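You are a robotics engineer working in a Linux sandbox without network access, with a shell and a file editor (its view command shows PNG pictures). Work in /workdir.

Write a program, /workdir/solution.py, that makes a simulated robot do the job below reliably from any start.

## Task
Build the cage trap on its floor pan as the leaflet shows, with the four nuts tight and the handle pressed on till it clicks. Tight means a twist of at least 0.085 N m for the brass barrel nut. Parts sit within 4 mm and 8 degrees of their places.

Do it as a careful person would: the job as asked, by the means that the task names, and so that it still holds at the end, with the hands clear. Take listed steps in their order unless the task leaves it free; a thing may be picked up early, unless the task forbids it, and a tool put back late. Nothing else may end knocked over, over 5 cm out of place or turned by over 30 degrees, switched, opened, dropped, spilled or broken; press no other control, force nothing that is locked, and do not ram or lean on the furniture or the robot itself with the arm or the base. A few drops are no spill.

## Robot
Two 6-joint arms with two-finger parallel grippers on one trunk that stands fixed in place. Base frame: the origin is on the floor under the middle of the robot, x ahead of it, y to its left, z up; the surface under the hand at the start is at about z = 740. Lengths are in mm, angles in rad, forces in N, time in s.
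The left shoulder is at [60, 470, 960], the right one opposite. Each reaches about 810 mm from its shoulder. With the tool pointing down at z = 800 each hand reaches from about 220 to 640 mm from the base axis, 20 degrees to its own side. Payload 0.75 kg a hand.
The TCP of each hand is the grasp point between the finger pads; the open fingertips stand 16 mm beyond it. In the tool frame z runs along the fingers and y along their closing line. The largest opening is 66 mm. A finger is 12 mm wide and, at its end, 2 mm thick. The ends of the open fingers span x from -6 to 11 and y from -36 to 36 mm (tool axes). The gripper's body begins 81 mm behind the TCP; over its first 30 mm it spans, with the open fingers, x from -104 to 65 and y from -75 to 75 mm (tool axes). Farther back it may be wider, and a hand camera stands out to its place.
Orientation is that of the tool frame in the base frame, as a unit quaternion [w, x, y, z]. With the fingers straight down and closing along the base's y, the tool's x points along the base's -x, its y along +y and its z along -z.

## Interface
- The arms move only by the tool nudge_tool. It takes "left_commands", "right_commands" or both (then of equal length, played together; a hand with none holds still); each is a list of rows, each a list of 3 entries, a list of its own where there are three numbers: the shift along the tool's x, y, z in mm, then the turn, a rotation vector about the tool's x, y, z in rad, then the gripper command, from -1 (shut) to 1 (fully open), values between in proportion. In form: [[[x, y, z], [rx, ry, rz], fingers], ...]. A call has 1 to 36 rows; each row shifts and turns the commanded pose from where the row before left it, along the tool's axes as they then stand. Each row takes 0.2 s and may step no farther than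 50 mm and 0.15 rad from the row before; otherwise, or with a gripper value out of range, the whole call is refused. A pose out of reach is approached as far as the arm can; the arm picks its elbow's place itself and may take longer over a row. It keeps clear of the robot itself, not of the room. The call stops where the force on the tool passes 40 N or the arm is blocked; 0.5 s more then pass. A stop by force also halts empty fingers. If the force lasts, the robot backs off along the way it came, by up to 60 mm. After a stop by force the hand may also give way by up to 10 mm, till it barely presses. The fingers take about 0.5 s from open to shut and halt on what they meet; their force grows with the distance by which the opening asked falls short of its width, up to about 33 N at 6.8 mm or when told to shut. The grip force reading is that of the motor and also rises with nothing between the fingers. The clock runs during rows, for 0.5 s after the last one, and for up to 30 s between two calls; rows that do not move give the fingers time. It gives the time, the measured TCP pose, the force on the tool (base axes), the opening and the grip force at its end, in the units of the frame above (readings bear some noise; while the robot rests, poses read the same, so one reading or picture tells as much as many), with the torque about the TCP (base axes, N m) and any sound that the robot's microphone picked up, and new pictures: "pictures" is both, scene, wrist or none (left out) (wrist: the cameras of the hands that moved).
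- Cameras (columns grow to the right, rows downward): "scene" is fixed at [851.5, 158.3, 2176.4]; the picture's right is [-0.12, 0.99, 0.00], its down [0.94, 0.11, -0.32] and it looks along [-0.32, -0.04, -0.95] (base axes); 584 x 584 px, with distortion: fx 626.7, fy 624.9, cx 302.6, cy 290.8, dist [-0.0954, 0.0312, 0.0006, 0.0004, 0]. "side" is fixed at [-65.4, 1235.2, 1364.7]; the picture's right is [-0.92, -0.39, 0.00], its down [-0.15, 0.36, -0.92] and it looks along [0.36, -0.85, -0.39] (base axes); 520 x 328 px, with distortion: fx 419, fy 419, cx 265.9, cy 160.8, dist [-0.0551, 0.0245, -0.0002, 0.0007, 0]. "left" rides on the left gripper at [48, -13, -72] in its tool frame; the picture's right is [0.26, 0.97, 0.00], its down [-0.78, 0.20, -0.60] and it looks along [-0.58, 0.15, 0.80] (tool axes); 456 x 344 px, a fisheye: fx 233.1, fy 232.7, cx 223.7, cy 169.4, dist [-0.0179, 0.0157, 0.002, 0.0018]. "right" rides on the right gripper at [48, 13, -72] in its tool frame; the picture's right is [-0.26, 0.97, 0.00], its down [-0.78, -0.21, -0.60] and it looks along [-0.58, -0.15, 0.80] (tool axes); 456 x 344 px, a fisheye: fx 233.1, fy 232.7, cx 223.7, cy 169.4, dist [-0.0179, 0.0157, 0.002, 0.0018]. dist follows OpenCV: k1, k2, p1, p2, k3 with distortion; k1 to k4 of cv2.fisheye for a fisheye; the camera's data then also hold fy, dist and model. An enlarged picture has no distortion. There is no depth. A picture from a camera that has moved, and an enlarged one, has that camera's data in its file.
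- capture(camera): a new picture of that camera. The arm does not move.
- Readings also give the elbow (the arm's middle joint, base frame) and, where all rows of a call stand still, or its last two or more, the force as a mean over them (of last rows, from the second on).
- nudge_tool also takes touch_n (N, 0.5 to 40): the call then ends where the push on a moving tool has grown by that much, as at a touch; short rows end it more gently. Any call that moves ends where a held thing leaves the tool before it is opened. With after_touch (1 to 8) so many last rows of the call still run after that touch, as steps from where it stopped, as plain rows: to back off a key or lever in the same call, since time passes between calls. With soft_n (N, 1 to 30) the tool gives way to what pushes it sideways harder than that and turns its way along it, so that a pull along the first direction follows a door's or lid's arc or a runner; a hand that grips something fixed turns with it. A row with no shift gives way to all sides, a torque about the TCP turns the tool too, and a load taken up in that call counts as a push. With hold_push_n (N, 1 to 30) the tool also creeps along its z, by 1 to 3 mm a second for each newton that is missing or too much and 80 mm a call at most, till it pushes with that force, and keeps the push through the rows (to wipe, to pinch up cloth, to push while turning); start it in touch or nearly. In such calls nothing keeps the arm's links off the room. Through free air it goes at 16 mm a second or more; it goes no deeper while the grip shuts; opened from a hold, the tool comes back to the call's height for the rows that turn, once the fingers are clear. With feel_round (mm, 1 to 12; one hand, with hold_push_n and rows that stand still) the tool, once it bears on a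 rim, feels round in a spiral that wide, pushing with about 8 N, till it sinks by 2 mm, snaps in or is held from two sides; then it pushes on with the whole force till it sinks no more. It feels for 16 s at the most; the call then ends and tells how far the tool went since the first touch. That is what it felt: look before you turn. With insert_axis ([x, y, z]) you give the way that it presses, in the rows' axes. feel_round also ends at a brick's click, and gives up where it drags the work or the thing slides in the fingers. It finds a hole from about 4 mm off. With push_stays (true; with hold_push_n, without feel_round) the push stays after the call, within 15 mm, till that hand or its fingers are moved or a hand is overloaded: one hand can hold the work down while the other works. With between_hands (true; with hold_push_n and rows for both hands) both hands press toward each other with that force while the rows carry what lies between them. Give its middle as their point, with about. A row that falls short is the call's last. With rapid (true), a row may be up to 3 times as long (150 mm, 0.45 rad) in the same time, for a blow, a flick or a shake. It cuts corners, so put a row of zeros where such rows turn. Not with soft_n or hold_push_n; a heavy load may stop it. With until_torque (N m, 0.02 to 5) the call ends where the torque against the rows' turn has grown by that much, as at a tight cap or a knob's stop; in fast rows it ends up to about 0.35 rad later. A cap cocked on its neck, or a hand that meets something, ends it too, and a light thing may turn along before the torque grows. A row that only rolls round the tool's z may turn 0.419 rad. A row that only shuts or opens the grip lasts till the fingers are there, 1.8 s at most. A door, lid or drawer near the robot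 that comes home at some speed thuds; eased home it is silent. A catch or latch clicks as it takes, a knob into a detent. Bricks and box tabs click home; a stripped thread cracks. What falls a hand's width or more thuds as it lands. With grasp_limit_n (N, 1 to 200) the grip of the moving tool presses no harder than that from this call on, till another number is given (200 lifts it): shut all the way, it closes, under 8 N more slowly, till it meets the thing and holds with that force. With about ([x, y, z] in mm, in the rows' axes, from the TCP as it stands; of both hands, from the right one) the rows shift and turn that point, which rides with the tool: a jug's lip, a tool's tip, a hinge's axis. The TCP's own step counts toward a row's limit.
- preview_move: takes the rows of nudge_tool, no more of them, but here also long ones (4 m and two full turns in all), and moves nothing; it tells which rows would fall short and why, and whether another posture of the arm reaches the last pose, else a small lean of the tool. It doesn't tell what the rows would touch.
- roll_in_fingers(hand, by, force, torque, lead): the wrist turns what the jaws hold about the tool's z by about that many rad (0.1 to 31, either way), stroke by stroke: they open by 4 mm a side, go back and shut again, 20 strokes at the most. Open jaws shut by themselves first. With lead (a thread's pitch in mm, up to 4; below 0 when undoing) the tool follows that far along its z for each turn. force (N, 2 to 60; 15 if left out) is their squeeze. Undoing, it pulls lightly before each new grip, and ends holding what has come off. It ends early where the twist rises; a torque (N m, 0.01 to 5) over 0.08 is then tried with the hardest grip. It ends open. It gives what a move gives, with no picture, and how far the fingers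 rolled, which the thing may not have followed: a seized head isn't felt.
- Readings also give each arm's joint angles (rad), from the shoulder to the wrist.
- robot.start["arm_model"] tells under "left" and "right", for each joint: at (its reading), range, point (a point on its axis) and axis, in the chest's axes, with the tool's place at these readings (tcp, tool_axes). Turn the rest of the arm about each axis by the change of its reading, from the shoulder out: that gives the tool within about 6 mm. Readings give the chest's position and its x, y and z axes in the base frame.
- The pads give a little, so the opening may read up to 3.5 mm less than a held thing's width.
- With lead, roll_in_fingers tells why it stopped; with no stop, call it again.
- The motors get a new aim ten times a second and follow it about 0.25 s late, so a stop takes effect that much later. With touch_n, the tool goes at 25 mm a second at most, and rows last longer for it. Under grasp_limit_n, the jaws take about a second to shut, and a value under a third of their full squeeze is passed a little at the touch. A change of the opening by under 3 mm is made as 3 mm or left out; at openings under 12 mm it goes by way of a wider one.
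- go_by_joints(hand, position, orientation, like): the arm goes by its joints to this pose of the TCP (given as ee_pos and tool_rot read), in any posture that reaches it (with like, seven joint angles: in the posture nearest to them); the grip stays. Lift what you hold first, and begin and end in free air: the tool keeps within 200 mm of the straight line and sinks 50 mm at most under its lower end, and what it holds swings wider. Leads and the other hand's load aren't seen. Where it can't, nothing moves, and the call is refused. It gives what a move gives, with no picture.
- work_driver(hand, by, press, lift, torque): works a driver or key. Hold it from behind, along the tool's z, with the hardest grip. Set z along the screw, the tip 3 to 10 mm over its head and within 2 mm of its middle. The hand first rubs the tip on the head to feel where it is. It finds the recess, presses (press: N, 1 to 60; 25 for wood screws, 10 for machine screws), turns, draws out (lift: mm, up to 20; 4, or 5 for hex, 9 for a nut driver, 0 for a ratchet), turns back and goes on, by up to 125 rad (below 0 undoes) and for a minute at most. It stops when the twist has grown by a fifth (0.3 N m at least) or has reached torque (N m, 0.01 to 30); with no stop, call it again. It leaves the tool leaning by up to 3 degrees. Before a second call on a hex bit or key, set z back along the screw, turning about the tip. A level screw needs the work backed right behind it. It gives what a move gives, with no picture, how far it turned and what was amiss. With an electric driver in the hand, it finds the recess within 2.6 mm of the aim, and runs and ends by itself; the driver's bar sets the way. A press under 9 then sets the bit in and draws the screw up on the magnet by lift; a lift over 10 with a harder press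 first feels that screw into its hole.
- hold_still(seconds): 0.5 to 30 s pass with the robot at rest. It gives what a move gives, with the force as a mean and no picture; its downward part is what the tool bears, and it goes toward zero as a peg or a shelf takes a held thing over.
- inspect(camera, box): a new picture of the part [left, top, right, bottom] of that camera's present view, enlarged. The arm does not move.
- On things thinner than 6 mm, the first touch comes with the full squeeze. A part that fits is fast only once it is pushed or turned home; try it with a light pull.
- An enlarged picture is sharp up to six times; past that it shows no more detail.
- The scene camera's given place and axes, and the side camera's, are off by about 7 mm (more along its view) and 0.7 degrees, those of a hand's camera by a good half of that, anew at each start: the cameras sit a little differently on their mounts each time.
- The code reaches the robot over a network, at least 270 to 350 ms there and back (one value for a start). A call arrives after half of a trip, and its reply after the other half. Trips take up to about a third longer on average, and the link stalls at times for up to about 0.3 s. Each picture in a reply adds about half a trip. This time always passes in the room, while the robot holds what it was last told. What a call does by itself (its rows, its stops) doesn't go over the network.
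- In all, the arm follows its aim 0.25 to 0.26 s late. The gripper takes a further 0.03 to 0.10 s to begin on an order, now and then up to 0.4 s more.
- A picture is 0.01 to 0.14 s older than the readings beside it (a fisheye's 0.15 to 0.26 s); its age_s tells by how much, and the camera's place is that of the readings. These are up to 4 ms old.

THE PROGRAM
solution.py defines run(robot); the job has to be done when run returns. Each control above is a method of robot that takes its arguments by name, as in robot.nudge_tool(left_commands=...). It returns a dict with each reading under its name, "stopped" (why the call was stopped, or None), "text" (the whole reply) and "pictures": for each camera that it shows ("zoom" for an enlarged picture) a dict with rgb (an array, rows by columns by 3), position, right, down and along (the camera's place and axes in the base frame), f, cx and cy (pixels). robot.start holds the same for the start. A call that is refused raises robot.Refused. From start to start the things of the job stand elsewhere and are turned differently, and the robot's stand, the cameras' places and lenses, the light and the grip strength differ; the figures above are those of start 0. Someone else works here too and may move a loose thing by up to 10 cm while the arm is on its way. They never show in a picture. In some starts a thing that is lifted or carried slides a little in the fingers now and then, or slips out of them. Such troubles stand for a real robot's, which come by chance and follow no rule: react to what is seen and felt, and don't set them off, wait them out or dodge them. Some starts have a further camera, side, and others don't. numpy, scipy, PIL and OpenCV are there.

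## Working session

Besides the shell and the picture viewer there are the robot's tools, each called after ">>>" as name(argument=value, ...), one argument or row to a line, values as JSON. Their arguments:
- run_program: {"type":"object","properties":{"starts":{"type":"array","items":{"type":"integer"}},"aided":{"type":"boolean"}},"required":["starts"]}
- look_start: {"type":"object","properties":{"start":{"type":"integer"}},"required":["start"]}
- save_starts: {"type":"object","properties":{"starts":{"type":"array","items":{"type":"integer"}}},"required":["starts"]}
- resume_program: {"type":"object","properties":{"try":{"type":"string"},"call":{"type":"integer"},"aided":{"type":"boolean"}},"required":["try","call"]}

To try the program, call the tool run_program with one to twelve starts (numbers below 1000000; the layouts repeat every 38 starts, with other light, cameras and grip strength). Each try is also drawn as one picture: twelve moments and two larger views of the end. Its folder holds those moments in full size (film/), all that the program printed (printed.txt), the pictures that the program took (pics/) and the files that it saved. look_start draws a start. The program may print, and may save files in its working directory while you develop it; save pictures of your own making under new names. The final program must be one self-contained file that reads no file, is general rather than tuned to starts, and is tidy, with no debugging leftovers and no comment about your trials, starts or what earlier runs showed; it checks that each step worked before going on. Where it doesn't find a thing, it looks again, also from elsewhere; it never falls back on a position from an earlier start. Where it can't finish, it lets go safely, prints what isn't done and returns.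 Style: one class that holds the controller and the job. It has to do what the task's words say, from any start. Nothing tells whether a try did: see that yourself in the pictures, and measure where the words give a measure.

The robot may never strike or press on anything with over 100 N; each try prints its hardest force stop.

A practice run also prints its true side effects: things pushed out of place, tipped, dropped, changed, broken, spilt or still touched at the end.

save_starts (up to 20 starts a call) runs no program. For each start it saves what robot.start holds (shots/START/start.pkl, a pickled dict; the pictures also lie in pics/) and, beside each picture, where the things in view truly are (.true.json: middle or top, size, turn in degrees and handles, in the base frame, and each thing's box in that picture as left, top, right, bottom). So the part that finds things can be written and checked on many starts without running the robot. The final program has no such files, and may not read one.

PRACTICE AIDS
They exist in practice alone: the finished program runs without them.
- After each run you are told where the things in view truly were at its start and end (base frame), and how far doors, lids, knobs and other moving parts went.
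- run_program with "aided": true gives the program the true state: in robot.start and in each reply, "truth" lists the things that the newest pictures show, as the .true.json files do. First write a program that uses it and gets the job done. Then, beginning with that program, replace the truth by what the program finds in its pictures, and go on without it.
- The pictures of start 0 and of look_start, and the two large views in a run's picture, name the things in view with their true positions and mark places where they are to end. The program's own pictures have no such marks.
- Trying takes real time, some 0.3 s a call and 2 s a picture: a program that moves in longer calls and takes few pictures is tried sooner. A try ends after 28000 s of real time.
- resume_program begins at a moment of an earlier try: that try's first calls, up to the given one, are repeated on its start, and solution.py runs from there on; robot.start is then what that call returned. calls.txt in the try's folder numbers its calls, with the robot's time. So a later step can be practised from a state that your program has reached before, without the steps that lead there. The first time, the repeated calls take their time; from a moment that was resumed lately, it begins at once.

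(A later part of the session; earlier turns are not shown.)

```bash
cd /workdir && cat src/a_head.py src/b_kit.py
```

```text
"""Builds the cage trap on its floor pan with two arms.

Lengths are in mm, angles in rad. Poses are 4 x 4 matrices in the kit frame: its origin is on the
board under the middle of the pan, z points up and -y toward the trap's door.

The cameras and arms are first calibrated against the jig (board, racks and pan). Each part is then
found by fitting its edge model to pictures, gripped, measured again in the fingers, lowered into
its place and checked there.
"""
import contextlib
import functools
import itertools
from types import SimpleNamespace as Record

import cv2
import numpy as np
from numpy.linalg import inv, norm
from scipy.spatial.transform import Rotation

X, Y, Z = range(3)
SIDES = (-1, 1)
CORNERS = tuple(itertools.product(SIDES, SIDES))


# ---------------------------------------------------------------- poses

def shift(offset):
    """The translation by each offset."""
    pose = np.tile(np.eye(4), np.shape(offset)[:-1] + (1, 1))
    pose[..., :3, 3] = offset
    return pose


def rise(height):
    """The translation along z by each height."""
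    return shift(np.multiply.outer(height, [0, 0, 1]))


def turn(axis, angle):
    """The rotation about a coordinate axis by each angle."""
    pose = np.tile(np.eye(4), np.shape(angle) + (1, 1))
    a, b = (axis + 1) % 3, (axis + 2) % 3
    pose[..., a, a] = pose[..., b, b] = np.cos(angle)
    pose[..., b, a], pose[..., a, b] = np.sin(angle), -np.sin(angle)
    return pose


def motion(step, pivot=np.zeros(3)):
    """The rigid motion for each step: a shift and a rotation vector about the pivot."""
    pose = shift(step[..., :3] + pivot)
    pose[..., :3, :3] = Rotation.from_rotvec(step[..., 3:].reshape(-1, 3)).as_matrix().reshape(pose[..., :3, :3].shape)
    return pose @ shift(-pivot)


def between(start, end):
    """The shift and rotation vector that lead from one pose to another."""
    spin = Rotation.from_matrix(end[..., :3, :3] @ np.swapaxes(start[..., :3, :3], -1, -2))
    return np.concatenate([end[..., :3, 3] - start[..., :3, 3], spin.as_rotvec()], -1)


def is_near(pose, other, mm, rad):
    return bool((norm(between(pose, other).reshape(2, 3), axis=1) < [mm, rad]).all())


def apply(pose, points):
    """Points of a frame in the coordinates of its parent."""
    origin = pose[..., :3, 3] if np.ndim(points) == 1 else pose[..., None, :3, 3]
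    return points @ np.swapaxes(pose[..., :3, :3], -1, -2) + origin


def unit(vectors):
    return vectors / (norm(vectors, axis=-1, keepdims=True) + 1e-12)


def grid(*axes):
    return np.array(list(itertools.product(*axes)), float)


def ranked(costs):
    """The indices of the finite costs, from the lowest up."""
    order = np.argsort(costs, axis=None)[:np.isfinite(costs).sum()]
    return list(zip(*np.unravel_index(order, costs.shape)))


def spread(mm, rad):
    """The covariance of a step with these standard deviations."""
    return np.diag(np.r_[np.ones(3) * mm, np.ones(3) * rad] ** 2)


# ---------------------------------------------------------------- solids

def solid(x, y, z, axis=None, edges="all"):
    """A box, or the cylinder along an axis that fills it. An extent is (low, high) or a half width.

    edges tells what pictures show of it: "all", "sides" (a cylinder without its rims) or "none".
    """
    low, high = np.array([sorted(span) if np.ndim(span) else (-span, span) for span in (x, y, z)], float).T
    order = [X, Y, Z] if axis is None else [(axis + 1) % 3, (axis + 2) % 3, axis]
    pose = shift((low + high) / 2)
    pose[:3, :3] = np.eye(3)[:, order]
    return Record(pose=pose, half=((high - low) / 2)[order], round=axis is not None, edges=edges)


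def varied(record, **changes):
    return Record(**{**vars(record), **changes})


def placed(pose, records):
    return [varied(each, pose=pose @ each.pose) for each in records]


def grown(solids, margin):
    return [varied(each, half=each.half + margin) for each in solids]


def at(x, y, *solids):
    return placed(shift([x, y, 0]), solids)


def packed(solids):
    """The poses, half sizes and roundness of solids as arrays."""
    return tuple(np.array([getattr(each, key) for each in solids]) for key in ("pose", "half", "round"))


def distance(solids, points, limit=30.0):
    """The signed distance from each point to the nearest solid, up to a limit."""
    result = np.full(len(points), limit)
    poses, halves, rounds = packed(solids)
    centres, reaches = poses[:, :3, 3], np.einsum("nij,nj->ni", abs(poses[:, :3, :3]), halves) + limit
    points = np.ascontiguousarray(points.T)
    for k in np.flatnonzero(((centres + reaches > points.min(1)) & (centres - reaches < points.max(1))).all(1)):
        near = np.flatnonzero((abs(points[1:] - centres[k, 1:, None]) < reaches[k, 1:, None]).all(0))
        local = abs(poses[k, :3, :3].T @ (points[:, near] - centres[k, :, None]))
        if rounds[k]:
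            gaps = np.array([np.hypot(local[X], local[Y]), local[Z]]) - halves[k, 1:, None]
        else:
            gaps = local - halves[k, :, None]
        result[near] = np.minimum(result[near], norm(np.maximum(gaps, 0), axis=0) + np.minimum(gaps.max(0), 0))
    return result


def hidden(solids, points, eye):
    """Whether a solid lies between each point and the eye."""
    poses, halves, rounds = packed(solids)
    centres = poses[:, :3, 3] - eye
    ray, k = np.nonzero((centres ** 2).sum(1) - (unit(points - eye) @ centres.T) ** 2 < (halves ** 2).sum(1))
    start = np.einsum("ni,nij->nj", -centres, poses[:, :3, :3])[k]
    way = np.einsum("ni,nij->nj", points[ray] - eye, poses[k, :3, :3]) + 1e-9
    half, is_round = halves[k] - 0.15, rounds[k, None] & [True, True, False]
    square = (way[:, :2] ** 2).sum(1, keepdims=True)
    closest = -(start * way)[:, :2].sum(1, keepdims=True) / square
    chord = (half[:, :1] ** 2 - ((start + closest * way)[:, :2] ** 2).sum(1, keepdims=True)) / square
    middle = np.where(is_round, closest, -start / way)
    reach = np.where(is_round, np.sign(chord) * np.sqrt(abs(chord)), half / abs(way))
    crossed = np.maximum((middle - reach).max(1), 0) < np.minimum((middle + reach).min(1), 1)
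    return np.bincount(ray[crossed], minlength=len(points)) > 0


def circle(radius, z):
    """Points about 0.7 mm apart on a level circle, and its tangents there."""
    angle = np.linspace(0, 2 * np.pi, int(9 * radius), endpoint=False)
    cos, sin = np.cos(angle), np.sin(angle)
    return np.c_[radius * cos, radius * sin, 0 * angle + z], np.c_[-sin, cos, 0 * angle]


def edge_samples(solids, holes):
    """Rows of point, tangent and radius; a radius marks an axis whose contour depends on the view."""
    rows = []
    for x, y, z, radius in holes:
        points, tangents = circle(radius, z)
        rows.append(np.c_[points + [x, y, 0], tangents, np.zeros(len(points))])
    for each in solids:
        creases = []
        if each.round and each.edges != "none":
            axis = apply(each.pose, grid([0], [0], np.arange(0.5 - each.half[Z], each.half[Z])))
            rows += [np.c_[axis, np.tile([*each.pose[:3, Z], side * each.half[X]], (len(axis), 1))] for side in SIDES]
        if each.round and each.edges == "all":
            creases = [(*circle(each.half[X], side * each.half[Z]), np.eye(3)[Z]) for side in SIDES]
        elif each.edges == "all":
            for axis in (X, Y, Z):
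                points = grid(*[np.arange(0.5 - h, h) if k == axis else (-h, h) for k, h in enumerate(each.half)])
                creases.append((points, np.tile(np.eye(3)[axis], (len(points), 1)), np.eye(3)[axis - 1]))
        for points, tangents, across in creases:
            # An edge shows where one or three of the four quarters around it are filled.
            quarters = [points + 0.2 * (a * across + b * np.cross(tangents, across)) for a, b in CORNERS]
            real = sum(distance(solids, apply(each.pose, quarter), 1.0) < 0 for quarter in quarters) % 2 == 1
            rows.append(np.c_[apply(each.pose, points), tangents @ each.pose[:3, :3].T, np.zeros(len(points))][real])
    return np.concatenate(rows)


def skin(solids, spacing):
    """Points that cover the surfaces of solids."""
    patches = []
    for each in solids:
        points = grid(*[np.linspace(-1, 1, 2 + each.round + int(2 * h / spacing)) for h in each.half])
        points = points[abs(points).max(1) == 1]
        if each.round:
            points[:, :2] = unit(points[:, :2]) * abs(points[:, :2]).max(1, keepdims=True)
        patches.append(apply(each.pose, points * each.half))
    return np.concatenate(patches)


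def shape(solids, holes=(), painted=None, **facts):
    """A body's model; so many of its solids are painted in its colour.

    The facts of a part are its name, colour and mass (kg), its grasps, the orientations in which it rests,
    its likes (the poses in which it is the same), the squeeze that it bears (N), whether a finger fits into
    it, whether it goes into grooves, and by how much it may lean and be short of its seat when it is let go.
    """
    points, paint = skin(solids, 6), skin(solids[:painted], 4)
    low, high = points.min(0), points.max(0)
    return varied(Record(solids=solids, edges=edge_samples(solids, holes), skin=points,
                         paint=0.8 * paint[::1 + len(paint) // 80] + 0.2 * paint.mean(0),
                         corners=grid(*zip(low, high)), middle=(low + high) / 2,
                         squeeze=200, hollow=False, slotted=False, lean=0.0, drops=(0,)), **facts)
# ---------------------------------------------------------------- the kit

TABLE = -18.0
BOARD = ((-199.7, 119.7), (-439.7, 439.7))
BOARD_COLOUR = np.array([118.0, 94.0, 75.0])
RODS = ((52, 110), (52, -110), (-52, 110), (-52, -110))
ROD_TOP = 122.0
NUT_SEAT, THREAD = 111.0, 5.3  # the height of a tight nut, and how far above that the thread takes it
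PITCH, TIGHT, SNAP = 0.8, 0.13, 6.0
PINCH = np.array([3.0, 0.0, 11.0])  # the middle of the pads' contact, in the tool frame
IN_PADS = np.array([1, 0, 1, 0, 1, 0])  # the components of a step that slide a part between the pads
UPRIGHT = np.eye(4)[None]
SEATED = (3.3, 0.12)  # how far off and askew a part may sit
TRAP = solid(66, 123, (0, 111))

# The ranges of red over green, green over blue and green, in a picture balanced on the board.
YELLOW = ((0.95, 1.5), (1.6, 99), (45, 999))
RED = ((1.52, 99), (0.3, 99), (8, 999))
BLUE = ((0, 0.95), (0, 0.8), (20, 999))
GREEN = ((0, 0.9), (0.9, 1.7), (20, 999))
GREY = ((0.85, 1.1), (0.85, 1.1), (80, 999))
BLACK = ((0.75, 1.13), (0.8, 1.2), (2, 125))


def ground(points):
    """The height of the board or the table under each point."""
    low, high = np.transpose(BOARD)
    return np.where(((points[..., :2] > low) & (points[..., :2] < high)).all(-1), 0, TABLE)


def is_upright(pose):
    return abs(pose[Z, Z]) > 0.998


def spun(poses, count, span=2 * np.pi):
    """Each pose in so many headings, evenly spread over a span."""
    return (turn(Z, np.arange(count) * span / count)[:, None] @ poses).reshape(-1, 4, 4)


def rack(x, y, half_length, yaw):
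    """A wooden rack with a slot for one panel."""
    rails = [solid(half_length + 9, (2.2 * side, 9 * side), (0, 16)) for side in SIDES]
    ends = [solid(((half_length + 1) * side, (half_length + 9) * side), 2.2, (0, 16)) for side in SIDES]
    return placed(shift([x, y, 0]) @ turn(Z, yaw), rails + ends)


def jig():
    """Everything that stays put: the board, the racks and the pan between its cleats."""
    solids = [solid(*BOARD, (TABLE, 0)), solid(65.7, 124.7, (0, 3)),
              solid(42, (47, 57), (3, 17)), *at(0, 82, solid(22, 22, (3, 8.5), Z)),
              *rack(20, 300, 102, np.pi / 2), *rack(85, 300, 102, np.pi / 2),
              *rack(-105, 385, 44, 0), *rack(-105, 315, 38, 0), *rack(-105, 245, 44, 0)]
    for side in SIDES:
        solids += at(73 * side, 0, solid(5.8, 39.8, (0, 7.9))) + at(0, 132 * side, solid(24.8, 5.8, (0, 7.9)))
        solids += at(52 * side, 0, solid(1.4, 102, (3, 7))) + at(0, 110 * side, solid(44, 1.4, (3, 7)))
        solids += at(24 * side, 20, solid(2, 2, (3, 13.5), Z))
        solids += at(45, -300 + 66 * side, solid(60, 5, (0, 12), edges="none"))
    for x, y in RODS:
        solids += at(x, y, solid(2.5, 2.5, (3, ROD_TOP - 1), Z, "sides"))
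    return shape(solids + at(-145, 122.5, solid(36, 36, (0, 8), edges="none")), [(0, 82, 8.5, 18)])


def grasps(width, points, headings, lean, cost=0.0, frame=np.eye(4), depth=0.0, least=0):
    """The ways to pinch at each point: closing across a heading, and leaning along it by up to so many degrees."""
    tilts = [tilt for tilt in np.arange(-180, 180, 7.5) if least <= abs(tilt) <= lean]
    return [Record(width=width, cost=cost, room=0, approach=None, pose=shift(point) @ frame @ turn(Z, np.radians(heading))
                   @ turn(Y, np.radians(180 - tilt)) @ rise(depth) @ shift(-PINCH))
            for point in points for heading in headings for tilt in tilts]


def approach(hold):
    """A grasp as the hand comes to it: maybe askew till the pads square the part, and with less than the usual room."""
    return hold.approach or hold


def mesh_panel(name, half_length, height, colour, drops):
    frame = [solid(half_length, 1.5, (z, z + 3), X, "sides") for z in (0, height - 3)]
    frame += [solid((half_length * side, (half_length - 3) * side), 1.5, (0, height), Z, "sides") for side in SIDES]
    along = (half_length - 14) * np.sin(np.linspace(-1.4, 1.4, 7 if half_length > 60 else 3))
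    return shape(frame + [solid(half_length - 4, 0.6, (4, height - 4), edges="none")], name=name, colour=colour,
                 mass=4e-6 * half_length * height, likes=spun(UPRIGHT, 2), slotted=True, drops=drops,
                 grasps=grasps(3, grid(along, [0], [height - 16]), (0, 180), 90)
                 + grasps(3, grid(along, [0], [height - 8]), (0, 180), 90, 0.8),
                 rests=spun(turn(X, [0, np.pi / 2]), 24, np.pi))


def post():
    lips = [solid((7, 13), (2.1 * side, 7 * side), (0, 105)) for side in SIDES]
    holds = [hold for z, least in ((90, 0), (50, 37)) for hold in
             grasps(20, [(0, -3, z)], (0, 180), 120, least=least) + grasps(20, [(3, 0, z)], (90, -90), 120, least=least)
             + grasps(24, [(1.5, -1.5, z)], (45, -135), 90, 1.5, depth=4, least=least)]
    return shape([solid(7, 7, (0, 105))] + lips + placed(turn(Z, -np.pi / 2), lips), [(0, 0, 0, 3.2), (0, 0, 105, 3.2)],
                 name="corner post", colour=GREY, mass=0.05, likes=UPRIGHT, drops=(0, 10), grasps=holds,
                 rests=spun(np.r_[UPRIGHT, turn(Y, np.pi / 2) @ spun(UPRIGHT, 4)], 36))


def roof():
    solids = [solid(46, (104, 120), (0, 3)), solid(46, (-106, -94), (0, 3)), solid(12, (-94, 104), (0, 3)),
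              solid(7.8, (0, 40), (3, 20)), *at(0, 20, solid(4, 4, (20, 31.5), Z)),
              *at(0, -52, solid(2, 2, (3, 21.5), Z))]
    for side in SIDES:
        solids += [solid((46 * side, 63 * side), 120, (0, 3)), solid((2.5 * side, 6.3 * side), (-93, -87), (3, 11)),
                   solid((13 * side, 45 * side), (-93, 103), (0.5, 1.5), edges="none")]
    return shape(solids, [(x, y, z, 3.5) for x, y in RODS for z in (0, 3)],
                 name="roof", colour=GREY, mass=0.1, likes=UPRIGHT, rests=spun(UPRIGHT, 120),
                 grasps=grasps(16, grid([0], (7, 33), [13]), (90, -90), 53) + grasps(40, [(0, 20, 13)], (0, 180), 75))


def treadle():
    return shape([solid(34, 42.5, (0, 2)), solid(16, (39.5, 42.5), (2, 24))],
                 [(24 * side, 27.5, 2, 3.1) for side in SIDES], name="treadle", colour=YELLOW, mass=0.02,
                 likes=UPRIGHT, lean=0.07, drops=(0, 3, 6), rests=spun(UPRIGHT, 48),
                 grasps=grasps(3, grid((-7, 0), [41], [12.5]), (0, 180), 53)
                 + grasps(3, grid((-10, 0, 10), [41], [18]), (0, 180), 68, 0.5)
                 + grasps(32, grid([0], [41], (12.5, 18)), (90, -90), 68, 1.0))


def shutter():
    return shape([solid(44, 1.5, (0, 100)), solid(20, 1.5, (100, 135))], name="shutter", colour=RED, mass=0.03,
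                 likes=spun(UPRIGHT, 2), slotted=True, drops=(0, 8), rests=spun(turn(X, [0, np.pi / 2]), 48),
                 grasps=grasps(3, [(0, 0, 126), (-11, 0, 122), (11, 0, 122), (-28, 0, 80), (28, 0, 80)], (0, 180), 90))


def cup():
    by_wall = grasps(3, [(0, 16, 19)], (0, 180), 60, 1.5)
    return shape([solid(17, 17, (0, 26), Z)], [(0, 0, 26, 15.5)], name="bait cup", colour=RED, mass=0.01, squeeze=12,
                 likes=spun(UPRIGHT, 24), hollow=True, lean=0.1, drops=(0, 3),
                 grasps=grasps(34, [(0, 0, 19)], range(0, 360, 30), 60)
                 + [hold for like in spun(UPRIGHT, 8) for hold in placed(like, by_wall)],
                 rests=np.r_[UPRIGHT, spun(turn(Y, [0.35, 0.7, 1.1, np.pi / 2]), 16)])


def nut():
    return shape([solid(7, 7, (0.8, 15.2), Z), solid(6.4, 6.4, (0, 16), Z)], [(0, 0, 0, 3.05), (0, 0, 16, 3.05)],
                 name="nut", colour=YELLOW, mass=0.015, likes=spun(np.array([np.eye(4), rise(16) @ turn(Y, np.pi)]), 24),
                 grasps=grasps(14, [(0, 0, 10)], range(0, 360, 30), 53) + grasps(14, [(0, 0, 8)], (0, 180), 180, 0.3, depth=-2.5),
                 rests=np.r_[UPRIGHT, spun(turn(Y, [np.pi / 2]), 12, np.pi)])


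def lever():
    return shape([solid(6.9, 6.9, (0, 15.7), Z), solid(1.2, (-50, -7), (1.6, 4), Y, "sides"),
                  solid(1.2, (-53.2, -50.8), (4, 15), Z)], [(0, 0, 0, 2.6), (0, 0, 15.7, 2.6)],
                 name="lever", colour=BLUE, mass=0.01, likes=UPRIGHT, painted=1,
                 grasps=grasps(14, [(0, 0, 10)], (60, 90, 120, 240, 270, 300), 75)
                 + grasps(14, [(0, 0, 11)], (0, 30, 150, 180, 210, 330), 135, 0.3, depth=-2.5),
                 rests=spun(np.r_[turn(Y, [0, np.pi / 2, -np.pi / 2]), turn(X, [-0.45])], 36))


def handle():
    """A bar with rounded edges on a round socket."""
    core, radius, bar = np.array([(-4.7, 4.7), (-35.6, 35.6), (18.6, 25.8)]), 4, []
    for axis in (X, Y, Z):
        bar.append(solid(*(core + np.outer(np.eye(3)[axis], SIDES) * (radius + 0.1)), edges="none"))
        spans = [[ends] if k == axis else np.add.outer(ends, [-radius, radius]) for k, ends in enumerate(core)]
        bar += [solid(*extents, axis, "sides") for extents in itertools.product(*spans)]
    return shape(bar + [solid(8.7, 8.7, (0, 14.6), Z)], name="handle", colour=BLACK, mass=0.02, likes=spun(UPRIGHT, 2),
                 grasps=grasps(18, [(0, 0, 22)], (90, -90), 90) + grasps(18, grid([0], (-28, 28), [22]), (90, -90), 90, 2)
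                 + grasps(17, [(0, 0, 6)], (0, 180), 180, 1, least=90)
                 + grasps(15, grid([0], (-28, 28), [22.5]), (90, -90), 180, frame=turn(Y, np.pi / 2)), drops=(SNAP,),
                 rests=np.r_[spun(UPRIGHT, 18, np.pi), spun(turn(X, [-0.3, 0, 0.3]) @ turn(Y, np.pi / 2), 36)])


def site(x, y, z, entry=0.0, quarters=0):
    """A part's place, turned by so many quarters; going down, the part enters it this far above."""
    return Record(pose=shift([x, y, z]) @ turn(Z, quarters * np.pi / 2), entry=entry, aloft=False, drop=0, cost=0)


def leaflet():
    """The steps in their order: a part's shape, the places that the jig has for it, and its seats in the trap."""
    return [
        (treadle(), [site(-145, 122.5, 8, 8)], [site(0, -7.5, 3, 11)]),
        (cup(), [None], [site(0, 82, 3, 5.5)]),
        (mesh_panel("bait guard", 38, 62, GREY, (0,)), [site(-105, 315, 0, 16)], [site(0, 52, 3, 14)]),
        (post(), [site(-85, -200 - 62 * k, 0) for k in range(4)],
         [site(x, y, 3, ROD_TOP - 3, quarters) for (x, y), quarters in zip(RODS, (-1, 2, 0, 1))]),
        (mesh_panel("long panel", 102, 100, GREEN, (0, 8, 16, 25, 35)), [site(x, 300, 0, 16, 1) for x in (20, 85)],
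         [site(x, 0, 7, 101, 1) for x in (52, -52)]),
        (mesh_panel("end panel", 44, 100, GREEN, (0, 8, 16)), [site(-105, 385, 0, 16)], [site(0, 110, 7, 101)]),
        (roof(), [site(45, -300, 12)], [site(0, 0, 108, ROD_TOP - 108)]),
        (nut(), [None] * 4, [site(x, y, NUT_SEAT + THREAD, ROD_TOP - NUT_SEAT - THREAD) for x, y in RODS]),
        (handle(), [None], [site(0, 20, 128, 12)]),
        (lever(), [None], [site(0, -52, 111, 18.5)]),
        (shutter(), [site(-105, 245, 0, 16)], [site(0, -110, 7, 120)]),
    ]


# ---------------------------------------------------------------- the robot

LINKS = ((Z, (0, 0, 0)), (Y, (0, 0, 0)), (Y, (59.55, 0, 300)), (Z, (0, 0, 300)), (Y, (0, 0, 0)), (Z, (0, 0, 199.7)))
JOINT_LOW = np.array([-2.2, -1.6, 0.40, -2.6, 0.25, -2.98])
JOINT_HIGH = np.array([2.2, 1.21, 2.75, 2.6, 2.13, 2.98])
MASSES = ((1, 0.9, (42, 0, 210)), (2, 0.35, (0, 0, 120)), (3, 0.45, (0, 0, -45)), (5, 0.9, (-8, 0, -115)))  # link, kg
SAG = np.array([0, 2.3, 1.9, 10, 7, 10]) * 1e-3  # rad that a joint yields for each N m
STICTION = np.array([2.5, 5.5, 5.2, 1.8, 2.4, 2]) * 1e-3  # rad by which a moving joint trails its command
STICTION_GAIN = np.array([0, 1.1, 0, 0, 0, 0]) * 1e-3  # and what each N m adds to that
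LEAST_STEP = np.array([3, 3, 5, 7, 7, 20]) * 1e-4  # rad; a joint that is to move less is not pushed fully
WIDE = 66.0
BACK, HOVER = 50.0, 15.0  # how far a hand stands off before a grip, and a part above its entry
LEAN = 0.22  # the most that a hand may lean away from a grasp so as to reach it
PLAYS = {20: 0.0, 12: 0.4, 7: 2.0}  # how much wider than a part the jaws may come to it, and how awkward that is
SURE_MATCH, FOUND_MATCH = 0.33, 0.42  # the share of its edges that shows a part where it is expected, and anywhere
JITTER = spread(0.12, 0.0006)  # what the readings leave open of a camera's pose


def chain(joints):
    """The frame after each joint, from the shoulder; the last one is the tool's."""
    frames = [np.eye(4)]
    for k, (axis, offset) in enumerate(LINKS):
        frames.append(frames[-1] @ shift(offset) @ turn(axis, joints[..., k]))
    return np.stack(frames[1:], -3)


def hinges(frames):
    """A point on each joint's axis, and that axis."""
    return frames[..., :3, 3], np.stack([frames[..., k, :3, axis] for k, (axis, _) in enumerate(LINKS)], -2)


def unchain(tools):
    """The joint angles for tool poses in the shoulder's frame; out of reach the arm is stretched."""
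    (ahead, _, up), forearm, hand = LINKS[2][1], LINKS[3][1][Z], LINKS[5][1][Z]
    upper, bend = np.hypot(ahead, up), np.arctan2(ahead, up)
    x, y, z = np.moveaxis(apply(tools, np.array([0, 0, -hand])), -1, 0)
    elbow = np.arccos(np.clip((x * x + y * y + z * z - upper ** 2 - forearm ** 2) / (2 * upper * forearm), -1, 1))
    waist = np.arctan2(y, x)
    lean = np.arctan2(np.hypot(x, y), z) - np.arctan2(forearm * np.sin(elbow), upper + forearm * np.cos(elbow))
    wrist = turn(Y, -lean - elbow) @ turn(Z, -waist) @ tools
    return np.stack([waist, lean - bend, elbow + bend, np.arctan2(wrist[..., 1, 2], wrist[..., 0, 2]),
                     np.arccos(np.clip(wrist[..., 2, 2], -1, 1)), np.arctan2(wrist[..., 2, 1], -wrist[..., 2, 0])], -1)


def shortfall(tools):
    """By how much the wrist is out of reach for tool poses in the shoulder's frame."""
    wrists = apply(tools, -np.array(LINKS[5][1]))
    far = norm(wrists, axis=-1)
    return far - 605.8 * np.cos(np.maximum(np.arccos(wrists[..., Z] / far) - 1.37, 0.14))


def leaned(tools, most):
    """Tool poses in the shoulder's frame, turned about the pinch by up to this angle till they are in reach."""
    lack = shortfall(tools)
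    if not most or lack.max() < 0:
        return tools
    pinch = apply(tools, PINCH)
    step = np.concatenate([0 * pinch, most * unit(np.cross(tools[..., :3, Z], pinch))], -1)
    gain = np.maximum(lack - shortfall(motion(step, pinch) @ tools), 1e-6)
    return motion(step * np.clip(lack / gain, 0, 1)[..., None], pinch) @ tools


def gravity_torque(joints, load):
    """The torque (N m) that the arm's weight and a load (kg) put on each joint."""
    frames = chain(joints)
    pivots, axes = hinges(frames)
    torque = np.zeros(joints.shape)
    for link, mass, centre in MASSES + ((5, load, PINCH),):
        levers = apply(frames[..., link, :, :], np.array(centre))[..., None, :] - pivots
        torque[..., :link + 1] += (np.cross(levers, [0, 0, -9.81e-3 * mass]) * axes).sum(-1)[..., :link + 1]
    return torque


def finger_section(z):
    """A finger's span in x, and in y from its tip's inner face, at this z of the tool."""
    stations = ((-80, -24, 22, 8, 30), (-55, -28, 28, 8, 30), (-35, -21, 20, 5.5, 26), (16, -2.5, 8.5, 0, 2))
    heights, *spans = np.transpose(stations)
    return np.reshape([np.interp(z, heights, span) for span in spans], (2, 2))


def finger_solids(opening):
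    """Boxes that enclose both fingers."""
    solids = []
    for back, front in itertools.pairwise((-80, -55, -38, -22, -10, 0, 9, 16.5)):
        both = np.c_[finger_section(back), finger_section(front)]
        x, y = np.c_[both.min(1), both.max(1)]
        solids += [solid(x, side * (y + opening / 2), (back, front)) for side in SIDES]
    return solids


def finger_skin():
    """Points on the shut finger at +y, closer together toward its tip."""
    slices = [(z, solid(*finger_section(z), (z, z))) for z in (16, 12, 7, 1, -6, -14, -23, -33, -44, -56, -70)]
    return np.concatenate([np.unique(skin([section], 4 + (16 - z) / 7), axis=0) for z, section in slices])


PALM = [solid((-23, 21), 76, (-110, -79)), solid((-39, 28), 30, (-138, -88)), solid((-70, -39), 16, (-140, -112)),
        solid((-114, -65), 27, (-147, -99))]
LENS = {side: [solid((20, 64), (4 * side, -28 * side), (-94, -66))] for side in SIDES}
LIMBS = ((1, solid((-30, 85), 45, (0, 330))), (2, solid(25, 40, (0, 180))), (3, solid(24, 48, (-120, 22))),
         (4, solid((-25, 42), 36, (0, 62))))
STAND = [solid((-400, 175), 610, (760, 836)), solid((-260, -140), 60, (836, 1800), Z)]  # in the robot's base frame
STAND += [solid((-30, 150), (380 * side, 560 * side), (836, 985), Z) for side in SIDES]
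ROOM = [solid((-245, 700), 900, (TABLE - 40, TABLE)), solid((160, 500), 380, (TABLE, 60)),
        solid((180, 500), 380, (60, 150)), solid((205, 500), 380, (150, 320)), solid((20, 320), (-760, -470), (TABLE, 35))]
```

```bash
cd /workdir && cat src/c_motion.py src/d_vision.py
```

```text
class TrapBuilder:
    """The controller and the job. A step that fails raises RuntimeError and is then tried again."""

    def __init__(self, robot):
        self.robot = robot
        self.random = np.random.default_rng(0)
        self.jig = Record(shape=jig(), pose=np.eye(4))
        self.parts, self.seats = [], []
        for form, homes, seats in leaflet():
            self.parts += [varied(home or site(0, 0, 0), shape=form, pose=home and home.pose, home=home) for home in homes]
            self.seats += [varied(seat, shape=form, part=None, done=False, moves=0, failures=0, just_failed=False) for seat in seats]
        self.scenery, self.clicked = [], False
        self.whim = 0.0  # how much chance has a say in the choice of a grasp
        self.finger, self.limbs = finger_skin(), [(link, skin([limb], 30)) for link, limb in LIMBS[1:]]
        self.cameras = {name: self.new_camera(name) for name in robot.start["pictures"]}
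        self.arms = [self.cameras["left"], self.cameras["right"]]
        self.fixed = [camera for camera in self.cameras.values() if not camera.moves]
        self.note(robot.start)

    def new_camera(self, name):
        """A camera as the robot reports it. An arm and the camera on its hand share one record."""
        start = self.robot.start
        picture = start["pictures"][name]
        camera = Record(name=name, moves=name in ("left", "right"), lens=picture, joints=None, sightings=[],
                        nominal_base=self.picture_pose(picture), nominal_mount=np.eye(4), error=np.zeros(18),
                        doubt=np.r_[[15] * 3, [0.02] * 3, [1e-6] * 12], balance=np.ones(3))
        if camera.moves:
            camera.side = 1 if name == "left" else -1
            tool = self.shoulder(camera) @ chain(self.joint_reading(camera, start))[-1]
            camera.nominal_mount, camera.nominal_base = inv(tool) @ camera.nominal_base, self.shoulder(camera)
            camera.doubt = np.r_[[10] * 3, [0.007] * 3, 0.015, 0.012, 0.015, 0.05, 0.04, 0.05, [4] * 3, [0.006] * 3]
            camera.command, camera.bias, camera.jaws = None, np.zeros(6), WIDE
            camera.palm, camera.held, camera.grip, camera.width = skin(PALM + LENS[camera.side], 18), None, None, None
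        camera.base, camera.mount, camera.zero = camera.nominal_base, camera.nominal_mount, np.zeros(6)
        camera.covariance = np.diag(camera.doubt ** 2)
        return camera

    # ------------------------------------------------------------ readings

    @staticmethod
    def picture_pose(picture):
        pose = shift(picture["position"])
        pose[:3, :3] = Rotation.from_matrix([picture[key] for key in ("right", "down", "along")]).as_matrix().T
        return pose

    def joint_reading(self, arm, reply):
        """An arm's joint angles, fused with its tool's pose since both are rounded."""
        tool = shift(reply[arm.name + "_ee_pos"])
        tool[:3, :3] = Rotation.from_quat(np.roll(reply[arm.name + "_tool_rot"], -1)).as_matrix()
        joints = np.delete(reply[arm.name + "_joint angles"], 2) * [-arm.side, 1, 1, -arm.side, 1, -arm.side]
        frames = self.shoulder(arm) @ chain(joints)
        pivots, axes = hinges(frames)
        slopes = np.c_[np.cross(axes, pivots[-1] - pivots) / 100, axes]
        miss = between(frames[-1], tool) / [100, 100, 100, 1, 1, 1]
        return joints + np.linalg.solve(slopes @ slopes.T + np.eye(6), slopes @ miss)

    def note(self, reply):
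        self.reply = reply
        self.clicked |= "click" in reply["text"]
        for arm in self.arms:
            arm.joints, arm.opening = self.joint_reading(arm, reply), reply[arm.name + "_opening"]
            if arm.held:
                arm.held.pose = self.tool(arm) @ arm.grip

    @staticmethod
    def shoulder(arm):
        """The shoulder in the robot's base frame."""
        return shift([60, 470 * arm.side, 960])

    def other(self, arm):
        return self.arms[arm is self.arms[0]]

    @staticmethod
    def frames(arm, joints=None):
        return arm.base @ chain((arm.joints if joints is None else joints) + arm.zero)

    def tool(self, arm, joints=None):
        return self.frames(arm, joints)[..., -1, :, :]

    @staticmethod
    def solve(arm, tools, lean=LEAN):
        """The joint readings that put the tool at these poses, leaning it if they are too far."""
        return unchain(leaned(inv(arm.base) @ tools, lean)) - arm.zero

    @staticmethod
    def leeway(joints):
        """How far each posture is from the joints' limits and from the hand meeting its own forearm."""
        fold = 2.2 - 0.47 * np.clip(1.5 * np.cos(joints[..., 5] - np.pi) - 0.2, 0, 1) - joints[..., 4]
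        return np.minimum(np.minimum(joints - JOINT_LOW, JOINT_HIGH - joints).min(-1), fold)

    # ------------------------------------------------------------ collisions

    def arm_solids(self, arm, joints=None, opening=None, lens=True):
        frames = self.frames(arm, joints)
        hand = PALM + LENS[arm.side] * lens + finger_solids(arm.opening if opening is None else opening)
        return placed(frames[-1], hand) + [placed(frames[link], [limb])[0] for link, limb in LIMBS]

    def kit_solids(self, *without):
        bodies = [body for body in [self.jig] + self.parts
                  if body.pose is not None and not any(body is each for each in without)]
        return [each for body in bodies for each in placed(body.pose, body.shape.solids)]

    def obstacles(self, arm, *without):
        return self.kit_solids(arm.held, *without) + self.scenery + self.arm_solids(self.other(arm))

    def hand_points(self, arm, opening):
        """Points on the hand, and the gap that each has to keep: least at the fingertips."""
        points = np.concatenate([(self.finger + [0, opening / 2, 0]) * [1, side, 1] for side in SIDES] + [arm.palm])
        return points, 0.8 + 0.055 * (16 - points[:, Z])

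    def clearance(self, arm, postures, solids, opening, load=None, limit=12.0):
        """The room that the arm, and a load given as points in the tool frame, has in each posture."""
        frames = self.frames(arm, np.atleast_2d(postures))
        groups = [(5, *self.hand_points(arm, opening))] + [(link, points, 15) for link, points in self.limbs]
        groups += [] if load is None else [(5, load, 1)]
        points = np.concatenate([apply(frames[:, link], local) for link, local, _ in groups], 1)
        gaps = np.concatenate([np.broadcast_to(gap, len(local)) for _, local, gap in groups])
        return (distance(solids, points.reshape(-1, 3), limit + 15).reshape(len(frames), -1) - gaps).min(1)

    def sweep(self, arm, start, end, step):
        """Postures on the straight way in joint space, about a step (mm at the hand) apart."""
        count = int(2 + abs(end - start) @ [600, 500, 400, 150, 250, 120] / step)
        return np.linspace(start, end, count)

    def route(self, arm, goal, margin=14.0, attempts=120):
        """Postures that lead round all obstacles to the goal, or None."""
        solids, opening = self.obstacles(arm), max(arm.opening, arm.jaws)
        load = apply(arm.grip, arm.held.shape.skin) if arm.held else None
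        ends = np.array([arm.joints, goal])
        end_tools = self.tool(arm, ends)
        end_room = self.clearance(arm, ends, solids, opening, load, margin) - 1

        def is_free(start, end):
            for step in (90, 16):
                postures = self.sweep(arm, start, end, step)
                away = norm(self.tool(arm, postures)[:, None, :3, 3] - end_tools[:, :3, 3], axis=2)
                needed = np.minimum((end_room + 0.12 * away).min(1), margin)
                if (self.leeway(postures).min() < min(self.leeway(ends).min(), 0) - 0.02
                        or (self.clearance(arm, postures, solids, opening, load, margin + 1) < needed).any()):
                    return False
            return True

        if is_free(*ends):
            return [goal]
        trees = [[[ends[0]]], [[ends[1]]]]
        for attempt in range(attempts):
            side, scale = attempt % 2, attempt // 2
            branch = trees[side][self.random.integers(len(trees[side])) * (scale > 5)]
            offset = self.random.normal(0, 5 * (scale % 20), 3) + [-12 * (scale % 5), 0, 45 + 40 * (scale % 5)]
            via = self.solve(arm, shift(offset) @ self.tool(arm, branch[-1])) + self.random.normal(0, 0.015 * (scale % 20), 6)
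            via = np.clip(via, JOINT_LOW + 0.05, JOINT_HIGH - [0.05, 0.05, 0.05, 0.05, 0.4 * (scale % 2), 0.05])
            if is_free(branch[-1], via):
                trees[side].append(branch + [via])
                for partner in sorted(trees[1 - side], key=lambda other: len(other) + norm(other[-1] - via))[:5]:
                    if is_free(via, partner[-1]):
                        return (branch + [via] + partner[::-1])[::1 - 2 * side][1:]
        return None

    # ------------------------------------------------------------ motion

    def synchronise(self, arm, joints):
        """Gives the arm an absolute command, from which rows can be reckoned."""
        pose = self.shoulder(arm) @ chain(joints)[-1]
        orientation = np.roll(Rotation.from_matrix(pose[:3, :3]).as_quat(), 1)
        self.note(self.robot.go_by_joints(hand=arm.name, position=pose[:3, 3].tolist(), orientation=orientation.tolist(),
                                          like=list(self.reply[arm.name + "_joint angles"])))
        arm.command = joints

    @staticmethod
    def burden(arm, postures):
        return gravity_torque(postures, arm.held.shape.mass if arm.held else 0)

    def send(self, arm, commands, jaws=None, **options):
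        """Plays one row for each joint command, with the jaws' opening for each row or for all."""
        tools = chain(np.vstack([arm.command, commands]))[:, -1]
        steps = between(np.eye(4), inv(tools[:-1]) @ tools[1:]).round(7)
        jaws = np.broadcast_to(arm.jaws if jaws is None else jaws, len(steps))
        rows = [[step[:3].tolist(), step[3:].tolist(), float(2 * gap / WIDE - 1)] for step, gap in zip(steps, jaws)]
        if (norm(steps.reshape(-1, 2, 3), axis=2) > [49, 0.148]).any():
            options["rapid"] = True
        for first in range(0, len(rows), 36):
            self.note(self.robot.nudge_tool(**{arm.name + "_commands": rows[first:first + 36]}, **options))
            last = min(first + 36, len(rows)) - 1
            arm.command, arm.jaws = commands[last], jaws[last]
            if self.reply["stopped"]:
                reason = self.reply["stopped"]
                self.synchronise(arm, arm.joints - SAG * self.burden(arm, arm.joints))
                raise RuntimeError(f"the {arm.name} arm was stopped: {reason}")

    def follow(self, arm, postures, jaws=None, touching=False, waits=(0, 0), **options):
        """Moves through the postures, one a row, with so many still rows before and after.

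        The commands make up for sag, for friction and for the last free move's miss.
        """
        torque = self.burden(arm, postures)
        heading = np.clip(np.diff(postures, axis=0, prepend=[arm.joints]) / LEAST_STEP, -1, 1)
        biases = arm.bias * 0.85 ** np.arange(len(postures))[:, None]
        commands = postures - SAG * torque + heading * (STICTION + STICTION_GAIN * abs(torque)) - biases
        self.send(arm, np.array([arm.command] * waits[0] + list(commands) + [commands[-1]] * waits[1]), jaws, **options)
        arm.bias = biases[-1] + (not touching) * abs(heading[-1]) * np.clip(arm.joints - postures[-1], -0.008, 0.008)

    def paced(self, arm, postures, mm, rad):
        """A dense path resampled to rows of at most this shift and turn, easing in and out."""
        tools = self.tool(arm, postures)
        steps = between(tools[:-1], tools[1:])
        rows = np.max([norm(steps[:, :3], axis=1) / mm, norm(steps[:, 3:], axis=1) / rad,
                       abs(np.diff(postures, axis=0)).max(1) / (2 * rad)], 0)
        clock = np.r_[0, np.cumsum(rows + 1e-6)]
        count = np.arange(np.ceil(clock[-1] + 1.2) if clock[-1] > 0.3 else 1)
        ticks = np.cumsum(np.minimum(np.minimum(0.6 + count, 0.4 + 0.4 * count[::-1]), 1))
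        return np.stack([np.interp(ticks / ticks[-1] * clock[-1], clock, column) for column in postures.T], 1)

    def travel(self, arm, goal, jaws=None, margin=14.0):
        """Moves through free air to a posture and comes to rest; the other arm makes way if need be."""
        stops = self.route(arm, goal, margin)
        if stops is None and not self.other(arm).held and (way := self.route(self.other(arm), self.lookout(self.other(arm)))):
            self.traverse(self.other(arm), way)
            stops = self.route(arm, goal, margin)
        if stops is None:
            raise RuntimeError(f"the {arm.name} arm has no free way")
        self.traverse(arm, stops, jaws)

    def traverse(self, arm, stops, jaws=None):
        way = np.concatenate([self.sweep(arm, a, b, 10) for a, b in itertools.pairwise([arm.joints] + stops)])
        rows = self.paced(arm, way, *((32, 0.16) if arm.held else (45, 0.25)))
        self.follow(arm, rows, jaws, waits=(0, 1))

    def lookout(self, arm):
        """The posture beside the board from which an idle arm's camera overlooks it."""
        return self.solve(arm, shift([-160, 530 * arm.side, 260]) @ turn(Z, -1.5 * arm.side) @ turn(Y, np.pi))

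    def park(self, arm):
        if abs(arm.joints - self.lookout(arm)).max() > 0.1:
            self.travel(arm, self.lookout(arm), None if arm.held else WIDE)

    def line(self, arm, goal):
        """The postures on the tool's straight way to a pose."""
        start = self.tool(arm)
        postures = self.solve(arm, motion(np.linspace(0, 1, 20)[:, None] * between(start, goal), start[:3, 3]) @ start)
        if self.leeway(postures).min() < -0.07 or abs(np.diff(postures, axis=0)).max() > 0.5:
            raise RuntimeError(f"the {arm.name} arm does not reach")
        return postures

    def glide(self, arm, goal, pace=15.0, **options):
        """Moves the tool straight to a pose, by this many mm a row."""
        self.follow(arm, self.paced(arm, self.line(arm, goal), pace, 0.1), **options)

    def settle(self, arm, goal, tolerance, points=PINCH[None]):
        """Corrects the tool's pose a few times, till these of its points are within a tolerance (x, y, z)."""
        for _ in range(4):
            if norm((apply(self.tool(arm), points) - apply(goal, points)) / tolerance, axis=1).max() < 1:
                break
            self.follow(arm, self.solve(arm, goal)[None])

    def shut(self, arm, width, squeeze):
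        """Shuts the fingers and checks that they have met something of this width."""
        self.send(arm, arm.command[None], 0, grasp_limit_n=squeeze)
        if not max(width - 5, 0.9) < arm.opening < width + 3:
            met = arm.opening
            self.loosen(arm, max(width, met) + 10)
            self.back_off(arm)
            raise RuntimeError(f"the {arm.name} hand shut to {met} mm instead of {width} mm")

    def loosen(self, arm, opening):
        """Stops pushing, then opens the fingers."""
        relaxed = arm.joints - SAG * self.burden(arm, arm.joints)
        arm.held = None
        self.send(arm, np.array([relaxed, relaxed]), [arm.jaws, opening])

    def back_off(self, arm):
        self.glide(arm, self.tool(arm) @ rise(-BACK), waits=(0, 1))

    # ------------------------------------------------------------ pictures

    def camera_pose(self, camera, joints=None):
        return (self.tool(camera, joints) if camera.moves else camera.base) @ camera.mount

    @staticmethod
    def raw_pixels(camera, local):
        """Where points of a camera's frame lie in its whole picture."""
        lens = camera.lens
        angle = np.arctan2(norm(local[..., :2], axis=-1, keepdims=True), local[..., 2:])
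        radius = angle if lens.get("model") == "fisheye" else np.tan(np.minimum(angle, 1.0))
        k1, k2 = lens.get("dist", (0, 0))[:2]
        radius = radius * (1 + k1 * radius ** 2 + k2 * radius ** 4)
        return unit(local[..., :2]) * radius * lens["f"] + [lens["cx"], lens["cy"]]

    def look(self, camera, points, margin=12.0):
        """An enlarged picture of these points and a margin (mm) round them, or None if they are out of view."""
        pose = self.camera_pose(camera)
        local = apply(inv(pose), points)
        size = np.array(camera.lens["rgb"].shape[1::-1])
        pixels, border = self.raw_pixels(camera, local), margin * camera.lens["f"] / norm(local, axis=1).mean()
        low, high = np.clip([pixels.min(0) - border, pixels.max(0) + border], 0, size)
        if (high - low).min() < 1.2 * border:
            return None
        side = np.clip((high - low).max(), size.max() / 6, 250 if camera.moves else size.min())
        corner = np.clip((low + high - side) / 2, 0, size - side)
        picture = self.robot.inspect(camera=camera.name, box=[int(v) for v in (*corner, *(corner + side))])
        return self.new_view(camera, picture["pictures"]["zoom"])

    def pictures(self, cameras, points, margin=12.0):
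        return [view for view in (self.look(camera, points, margin) for camera in cameras) if view]

    def new_view(self, camera, picture):
        """A picture with its camera's pose and with the arms as they stood in it."""
        if camera.moves:
            camera.joints = unchain(inv(self.shoulder(camera)) @ self.picture_pose(picture) @ inv(camera.nominal_mount))
        arms = [each for arm in self.arms for each in self.arm_solids(arm, lens=arm is not camera)]
        return Record(camera=camera, joints=camera.joints, pose=self.camera_pose(camera), arms=arms, maps={},
                      image=picture["rgb"].astype(np.float32), focal=picture["f"],
                      centre=np.array([picture["cx"], picture["cy"]]) - 0.5, size=np.array(picture["rgb"].shape[1::-1]))

    @staticmethod
    def project(view, points, pose=np.eye(4)):
        local = apply(inv(view.pose) @ pose, points)
        return local[..., :2] / np.maximum(local[..., 2:], 1) * view.focal + view.centre

    def outline(self, view, form, pose, solids):
        """The edge points of a shape that a view should show, with their pixels and normals."""
        eye = view.pose[:3, 3]
        points, tangents = apply(pose, form.edges[:, :3]), form.edges[:, 3:6] @ pose[:3, :3].T
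        points = points + form.edges[:, 6:] * unit(np.cross(tangents, eye - points))
        pixels = self.project(view, points)
        normals = unit(self.project(view, points + 0.1 * tangents) - pixels)[:, ::-1] * [-1, 1]
        slants = np.round(np.arctan2(normals[:, 1], normals[:, 0]) * 8 / np.pi).astype(int) % 8
        keep = np.flatnonzero(((pixels > 5) & (pixels < view.size - 6)).all(1))
        keep = self.random.permutation(keep)[:3000]
        keep = keep[~hidden(solids + view.arms + placed(pose, form.solids), points[keep], eye)]
        cells = (pixels[keep] // 4) @ [8, 8000] + slants[keep]
        keep = keep[np.sort(np.unique(cells, return_index=True)[1])]
        return Record(view=view, points=points[keep], pixels=pixels[keep], normals=normals[keep], slants=slants[keep])

    @staticmethod
    def edge_map(view, blur):
        """For eight directions, how much more edge there is near each pixel than around it."""
        if not view.maps:
            image = cv2.GaussianBlur(view.image, (0, 0), 0.9)
            across, down = cv2.Sobel(image, -1, 1, 0) / 4, cv2.Sobel(image, -1, 0, 1) / 4
            xx, xy, yy = (across * across).sum(2), (across * down).sum(2), (down * down).sum(2)
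            strength = np.clip((np.sqrt(xx + yy) - 5) / 25, 0, 1)
            view.maps[0] = [np.float32(strength * ((c * c * xx + 2 * c * s * xy + s * s * yy) / (xx + yy + 1e-3)) ** 4)
                            for c, s in ((np.cos(a), np.sin(a)) for a in np.arange(8, dtype=np.float32) * np.pi / 8)]
        if blur not in view.maps:
            near = [cv2.GaussianBlur(layer, (0, 0), blur) for layer in view.maps[0]]
            window = (8 * blur + 9,) * 2
            view.maps[blur] = np.array([layer - cv2.blur(layer, window) for layer in near]) * np.hypot(1, blur / 1.5)
            view.maps[blur][:, [0, -1]] = view.maps[blur][:, :, [0, -1]] = 0
        return view.maps[blur]

    def rate(self, outlines, motions, blur, count=160):
        """How well the outlines lie on edges after each motion."""
        total = np.zeros(len(motions))
        for line in outlines:
            pixels = self.project(line.view, line.points[:count], motions)
            pixels = np.clip(pixels + 0.5, 0, line.view.size - 1).astype(int)
            values = self.edge_map(line.view, blur)[line.slants[:count], pixels[..., 1], pixels[..., 0]]
            total += values.sum(1) * max(1, len(line.points) / count)
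        return total / max(sum(len(line.points) for line in outlines), 20)

    @staticmethod
    def slopes(line, pivot):
        """How many pixels each edge point moves along its normal for each component of a step."""
        local = apply(inv(line.view.pose), line.points)
        ahead = -(line.normals * local[:, :2]).sum(1) / local[:, Z]
        slope = (np.c_[line.normals, ahead] * line.view.focal / local[:, 2:]) @ line.view.pose[:3, :3].T
        return np.c_[slope, np.cross(line.points - pivot, slope)]

    @staticmethod
    def crossings(line, reach):
        """The offsets (pixels) and strengths of the edges along each point's normal."""
        steps = np.arange(-reach - 2, reach + 3)
        tangents = line.normals[:, None, ::-1] * [1, -1]
        track = line.pixels[:, None] + steps[:, None] * line.normals[:, None]
        strips = np.array([cv2.remap(line.view.image, np.float32(track + side * tangents), None, cv2.INTER_LINEAR,
                                     borderMode=cv2.BORDER_REPLICATE) for side in (-2, 0, 2)])
        change = norm(strips.mean(0)[:, 2:] - strips.mean(0)[:, :-2], axis=2)
        before, peak, after = change[:, :-2], change[:, 1:-1], change[:, 2:]
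        askew = norm(strips[2] - strips[0], axis=2)[:, 2:-2]
        is_peak = (peak > before) & (peak >= after)
        offsets = steps[2:-2] + is_peak * 0.5 * (before - after) / np.minimum(before - 2 * peak + after, -1e-6)
        return offsets, is_peak * np.clip((peak - 0.7 * askew - 4) / 20, 0, 1)

    def hunt(self, outlines, pivot, prior):
        """The step within a prior that lays the outlines on edges best, by a narrowing random search."""
        root = np.linalg.cholesky(prior)
        slopes = np.concatenate([self.slopes(line, pivot) for line in outlines]) @ root
        _, widths, axes = np.linalg.svd(slopes / np.sqrt(len(slopes)), full_matrices=False)
        best, reach = np.zeros((1, 6)), np.full(6, 1.2)
        for blur in [size for size in (8, 4, 2) if size < widths[0] / 2] + [2, 1, 1]:
            count = int(np.clip(60 * np.prod(np.maximum(reach * widths / blur, 1)), 600, 12000))
            tries = np.r_[best, best[np.arange(count) % len(best)] + self.random.normal(size=(count, 6)) * reach]
            scores = np.concatenate([self.rate(outlines, motion(batch @ axes @ root.T, pivot), blur)
                                     for batch in np.array_split(tries, 1 + count // 1500)])
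            best = tries[np.argsort(0.002 * (tries ** 2).sum(1) - scores)[:6 * blur]]
            reach = np.minimum(0.9 * blur / (widths + 1e-9), 0.6)
        return best[0] @ axes @ root.T

    def align(self, views, form, pose, prior, solids, pivot=None, search=True):
        """Fits a shape's pose to the edges in the views; the prior is that of a step about the pivot."""
        pivot = apply(pose, form.middle) if pivot is None else pivot
        fit = Record(pose=pose, step=np.zeros(6), match=0.0, count=0, information=np.zeros((6, 6)), covariance=prior)
        for blur in [None] * search + [2.0, 1.1, 0.8]:
            outlines = [self.outline(view, form, fit.pose, solids) for view in views]
            outlines = [line for line in outlines if len(line.points) > 8]
            if not outlines:
                break
            if blur is None:
                fit.step = self.hunt(outlines, pivot, prior)
            else:
                self.refine(fit, outlines, pivot + fit.step[:3], prior, blur)
            fit.pose = motion(fit.step, pivot) @ pose
        return fit

    def refine(self, fit, outlines, pivot, prior, blur):
        """Improves a fit by least squares over the edges near its outlines, weighted by how near they are."""
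        slopes = np.concatenate([self.slopes(line, pivot) for line in outlines])
        offsets, strengths = np.concatenate([self.crossings(line, int(3 * blur + 1)) for line in outlines], 1)
        offsets += (slopes @ fit.step)[:, None]
        trust = min(1.0, 60 / len(slopes))  # neighbouring points share their errors
        for _ in range(8):
            weights = strengths * np.exp(-0.5 * ((offsets - (slopes @ fit.step)[:, None]) / blur) ** 2)
            weights /= weights.sum(1, keepdims=True) + 0.15
            fit.information = trust * slopes.T @ (slopes * weights.sum(1, keepdims=True)) / blur ** 2
            fit.covariance = inv(fit.information + inv(prior))
            fit.step = fit.covariance @ (trust * slopes.T @ (weights * offsets).sum(1) / blur ** 2)
        fit.match, fit.count = weights.sum() / len(slopes), len(slopes)

    # ------------------------------------------------------------ calibration

    def sensitivity(self, camera, joints):
        """How a camera's pose changes with the errors of its base, its joints' zeros and its mount."""
        pose = self.camera_pose(camera, joints)
        pivots, axes = hinges(self.frames(camera, joints)) if camera.moves else np.zeros((2, 6, 3))
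        pivots, axes = np.r_[[camera.base[:3, 3]] * 3, pivots], np.r_[np.eye(3), axes]
        turns = np.c_[np.cross(axes, pose[:3, 3] - pivots), axes]
        return np.c_[np.eye(6, 3), turns.T, np.kron(np.eye(2), pose[:3, :3])]

    def camera_doubt(self, camera, joints):
        slopes = self.sensitivity(camera, joints)
        return slopes @ camera.covariance @ slopes.T + JITTER

    def register(self, views):
        """Fits the jig in views from one standpoint, and recalibrates their camera if it is found."""
        camera, pose = views[0].camera, views[0].pose
        prior = 2 * self.camera_doubt(camera, views[0].joints)
        fit = self.align(views, self.jig.shape, np.eye(4), prior, self.kit_solids(self.jig), pose[:3, 3])
        if fit.match < 0.4 or fit.count < 150:
            return False
        weight = np.linalg.solve(np.eye(6) + fit.information @ JITTER, fit.information)
        measured = np.linalg.solve(fit.information + inv(spread(50, 0.3)), inv(fit.covariance) @ fit.step)
        camera.sightings.append((views[0].joints, inv(motion(measured, pose[:3, 3])) @ pose, weight))
        self.recalibrate(camera)
        for view in views:
            view.pose = self.camera_pose(camera, view.joints)
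        return True

    def recalibrate(self, camera):
        """Finds the errors that explain all of a camera's sightings best, discounting stray ones."""
        for round_ in range(6):
            information, pull = np.diag(camera.doubt ** -2), -camera.error / camera.doubt ** 2
            for joints, pose, weight in camera.sightings:
                miss, slopes = between(self.camera_pose(camera, joints), pose), self.sensitivity(camera, joints)
                if round_ > 1:
                    weight = weight / (1 + miss @ weight @ miss / 30)
                information += slopes.T @ weight @ slopes
                pull += slopes.T @ weight @ miss
            camera.covariance = inv(information)
            camera.error = camera.error + camera.covariance @ pull
            camera.base = motion(camera.error[:6], camera.nominal_base[:3, 3]) @ camera.nominal_base
            camera.zero, camera.mount = camera.error[6:12], camera.nominal_mount @ motion(camera.error[12:])
```

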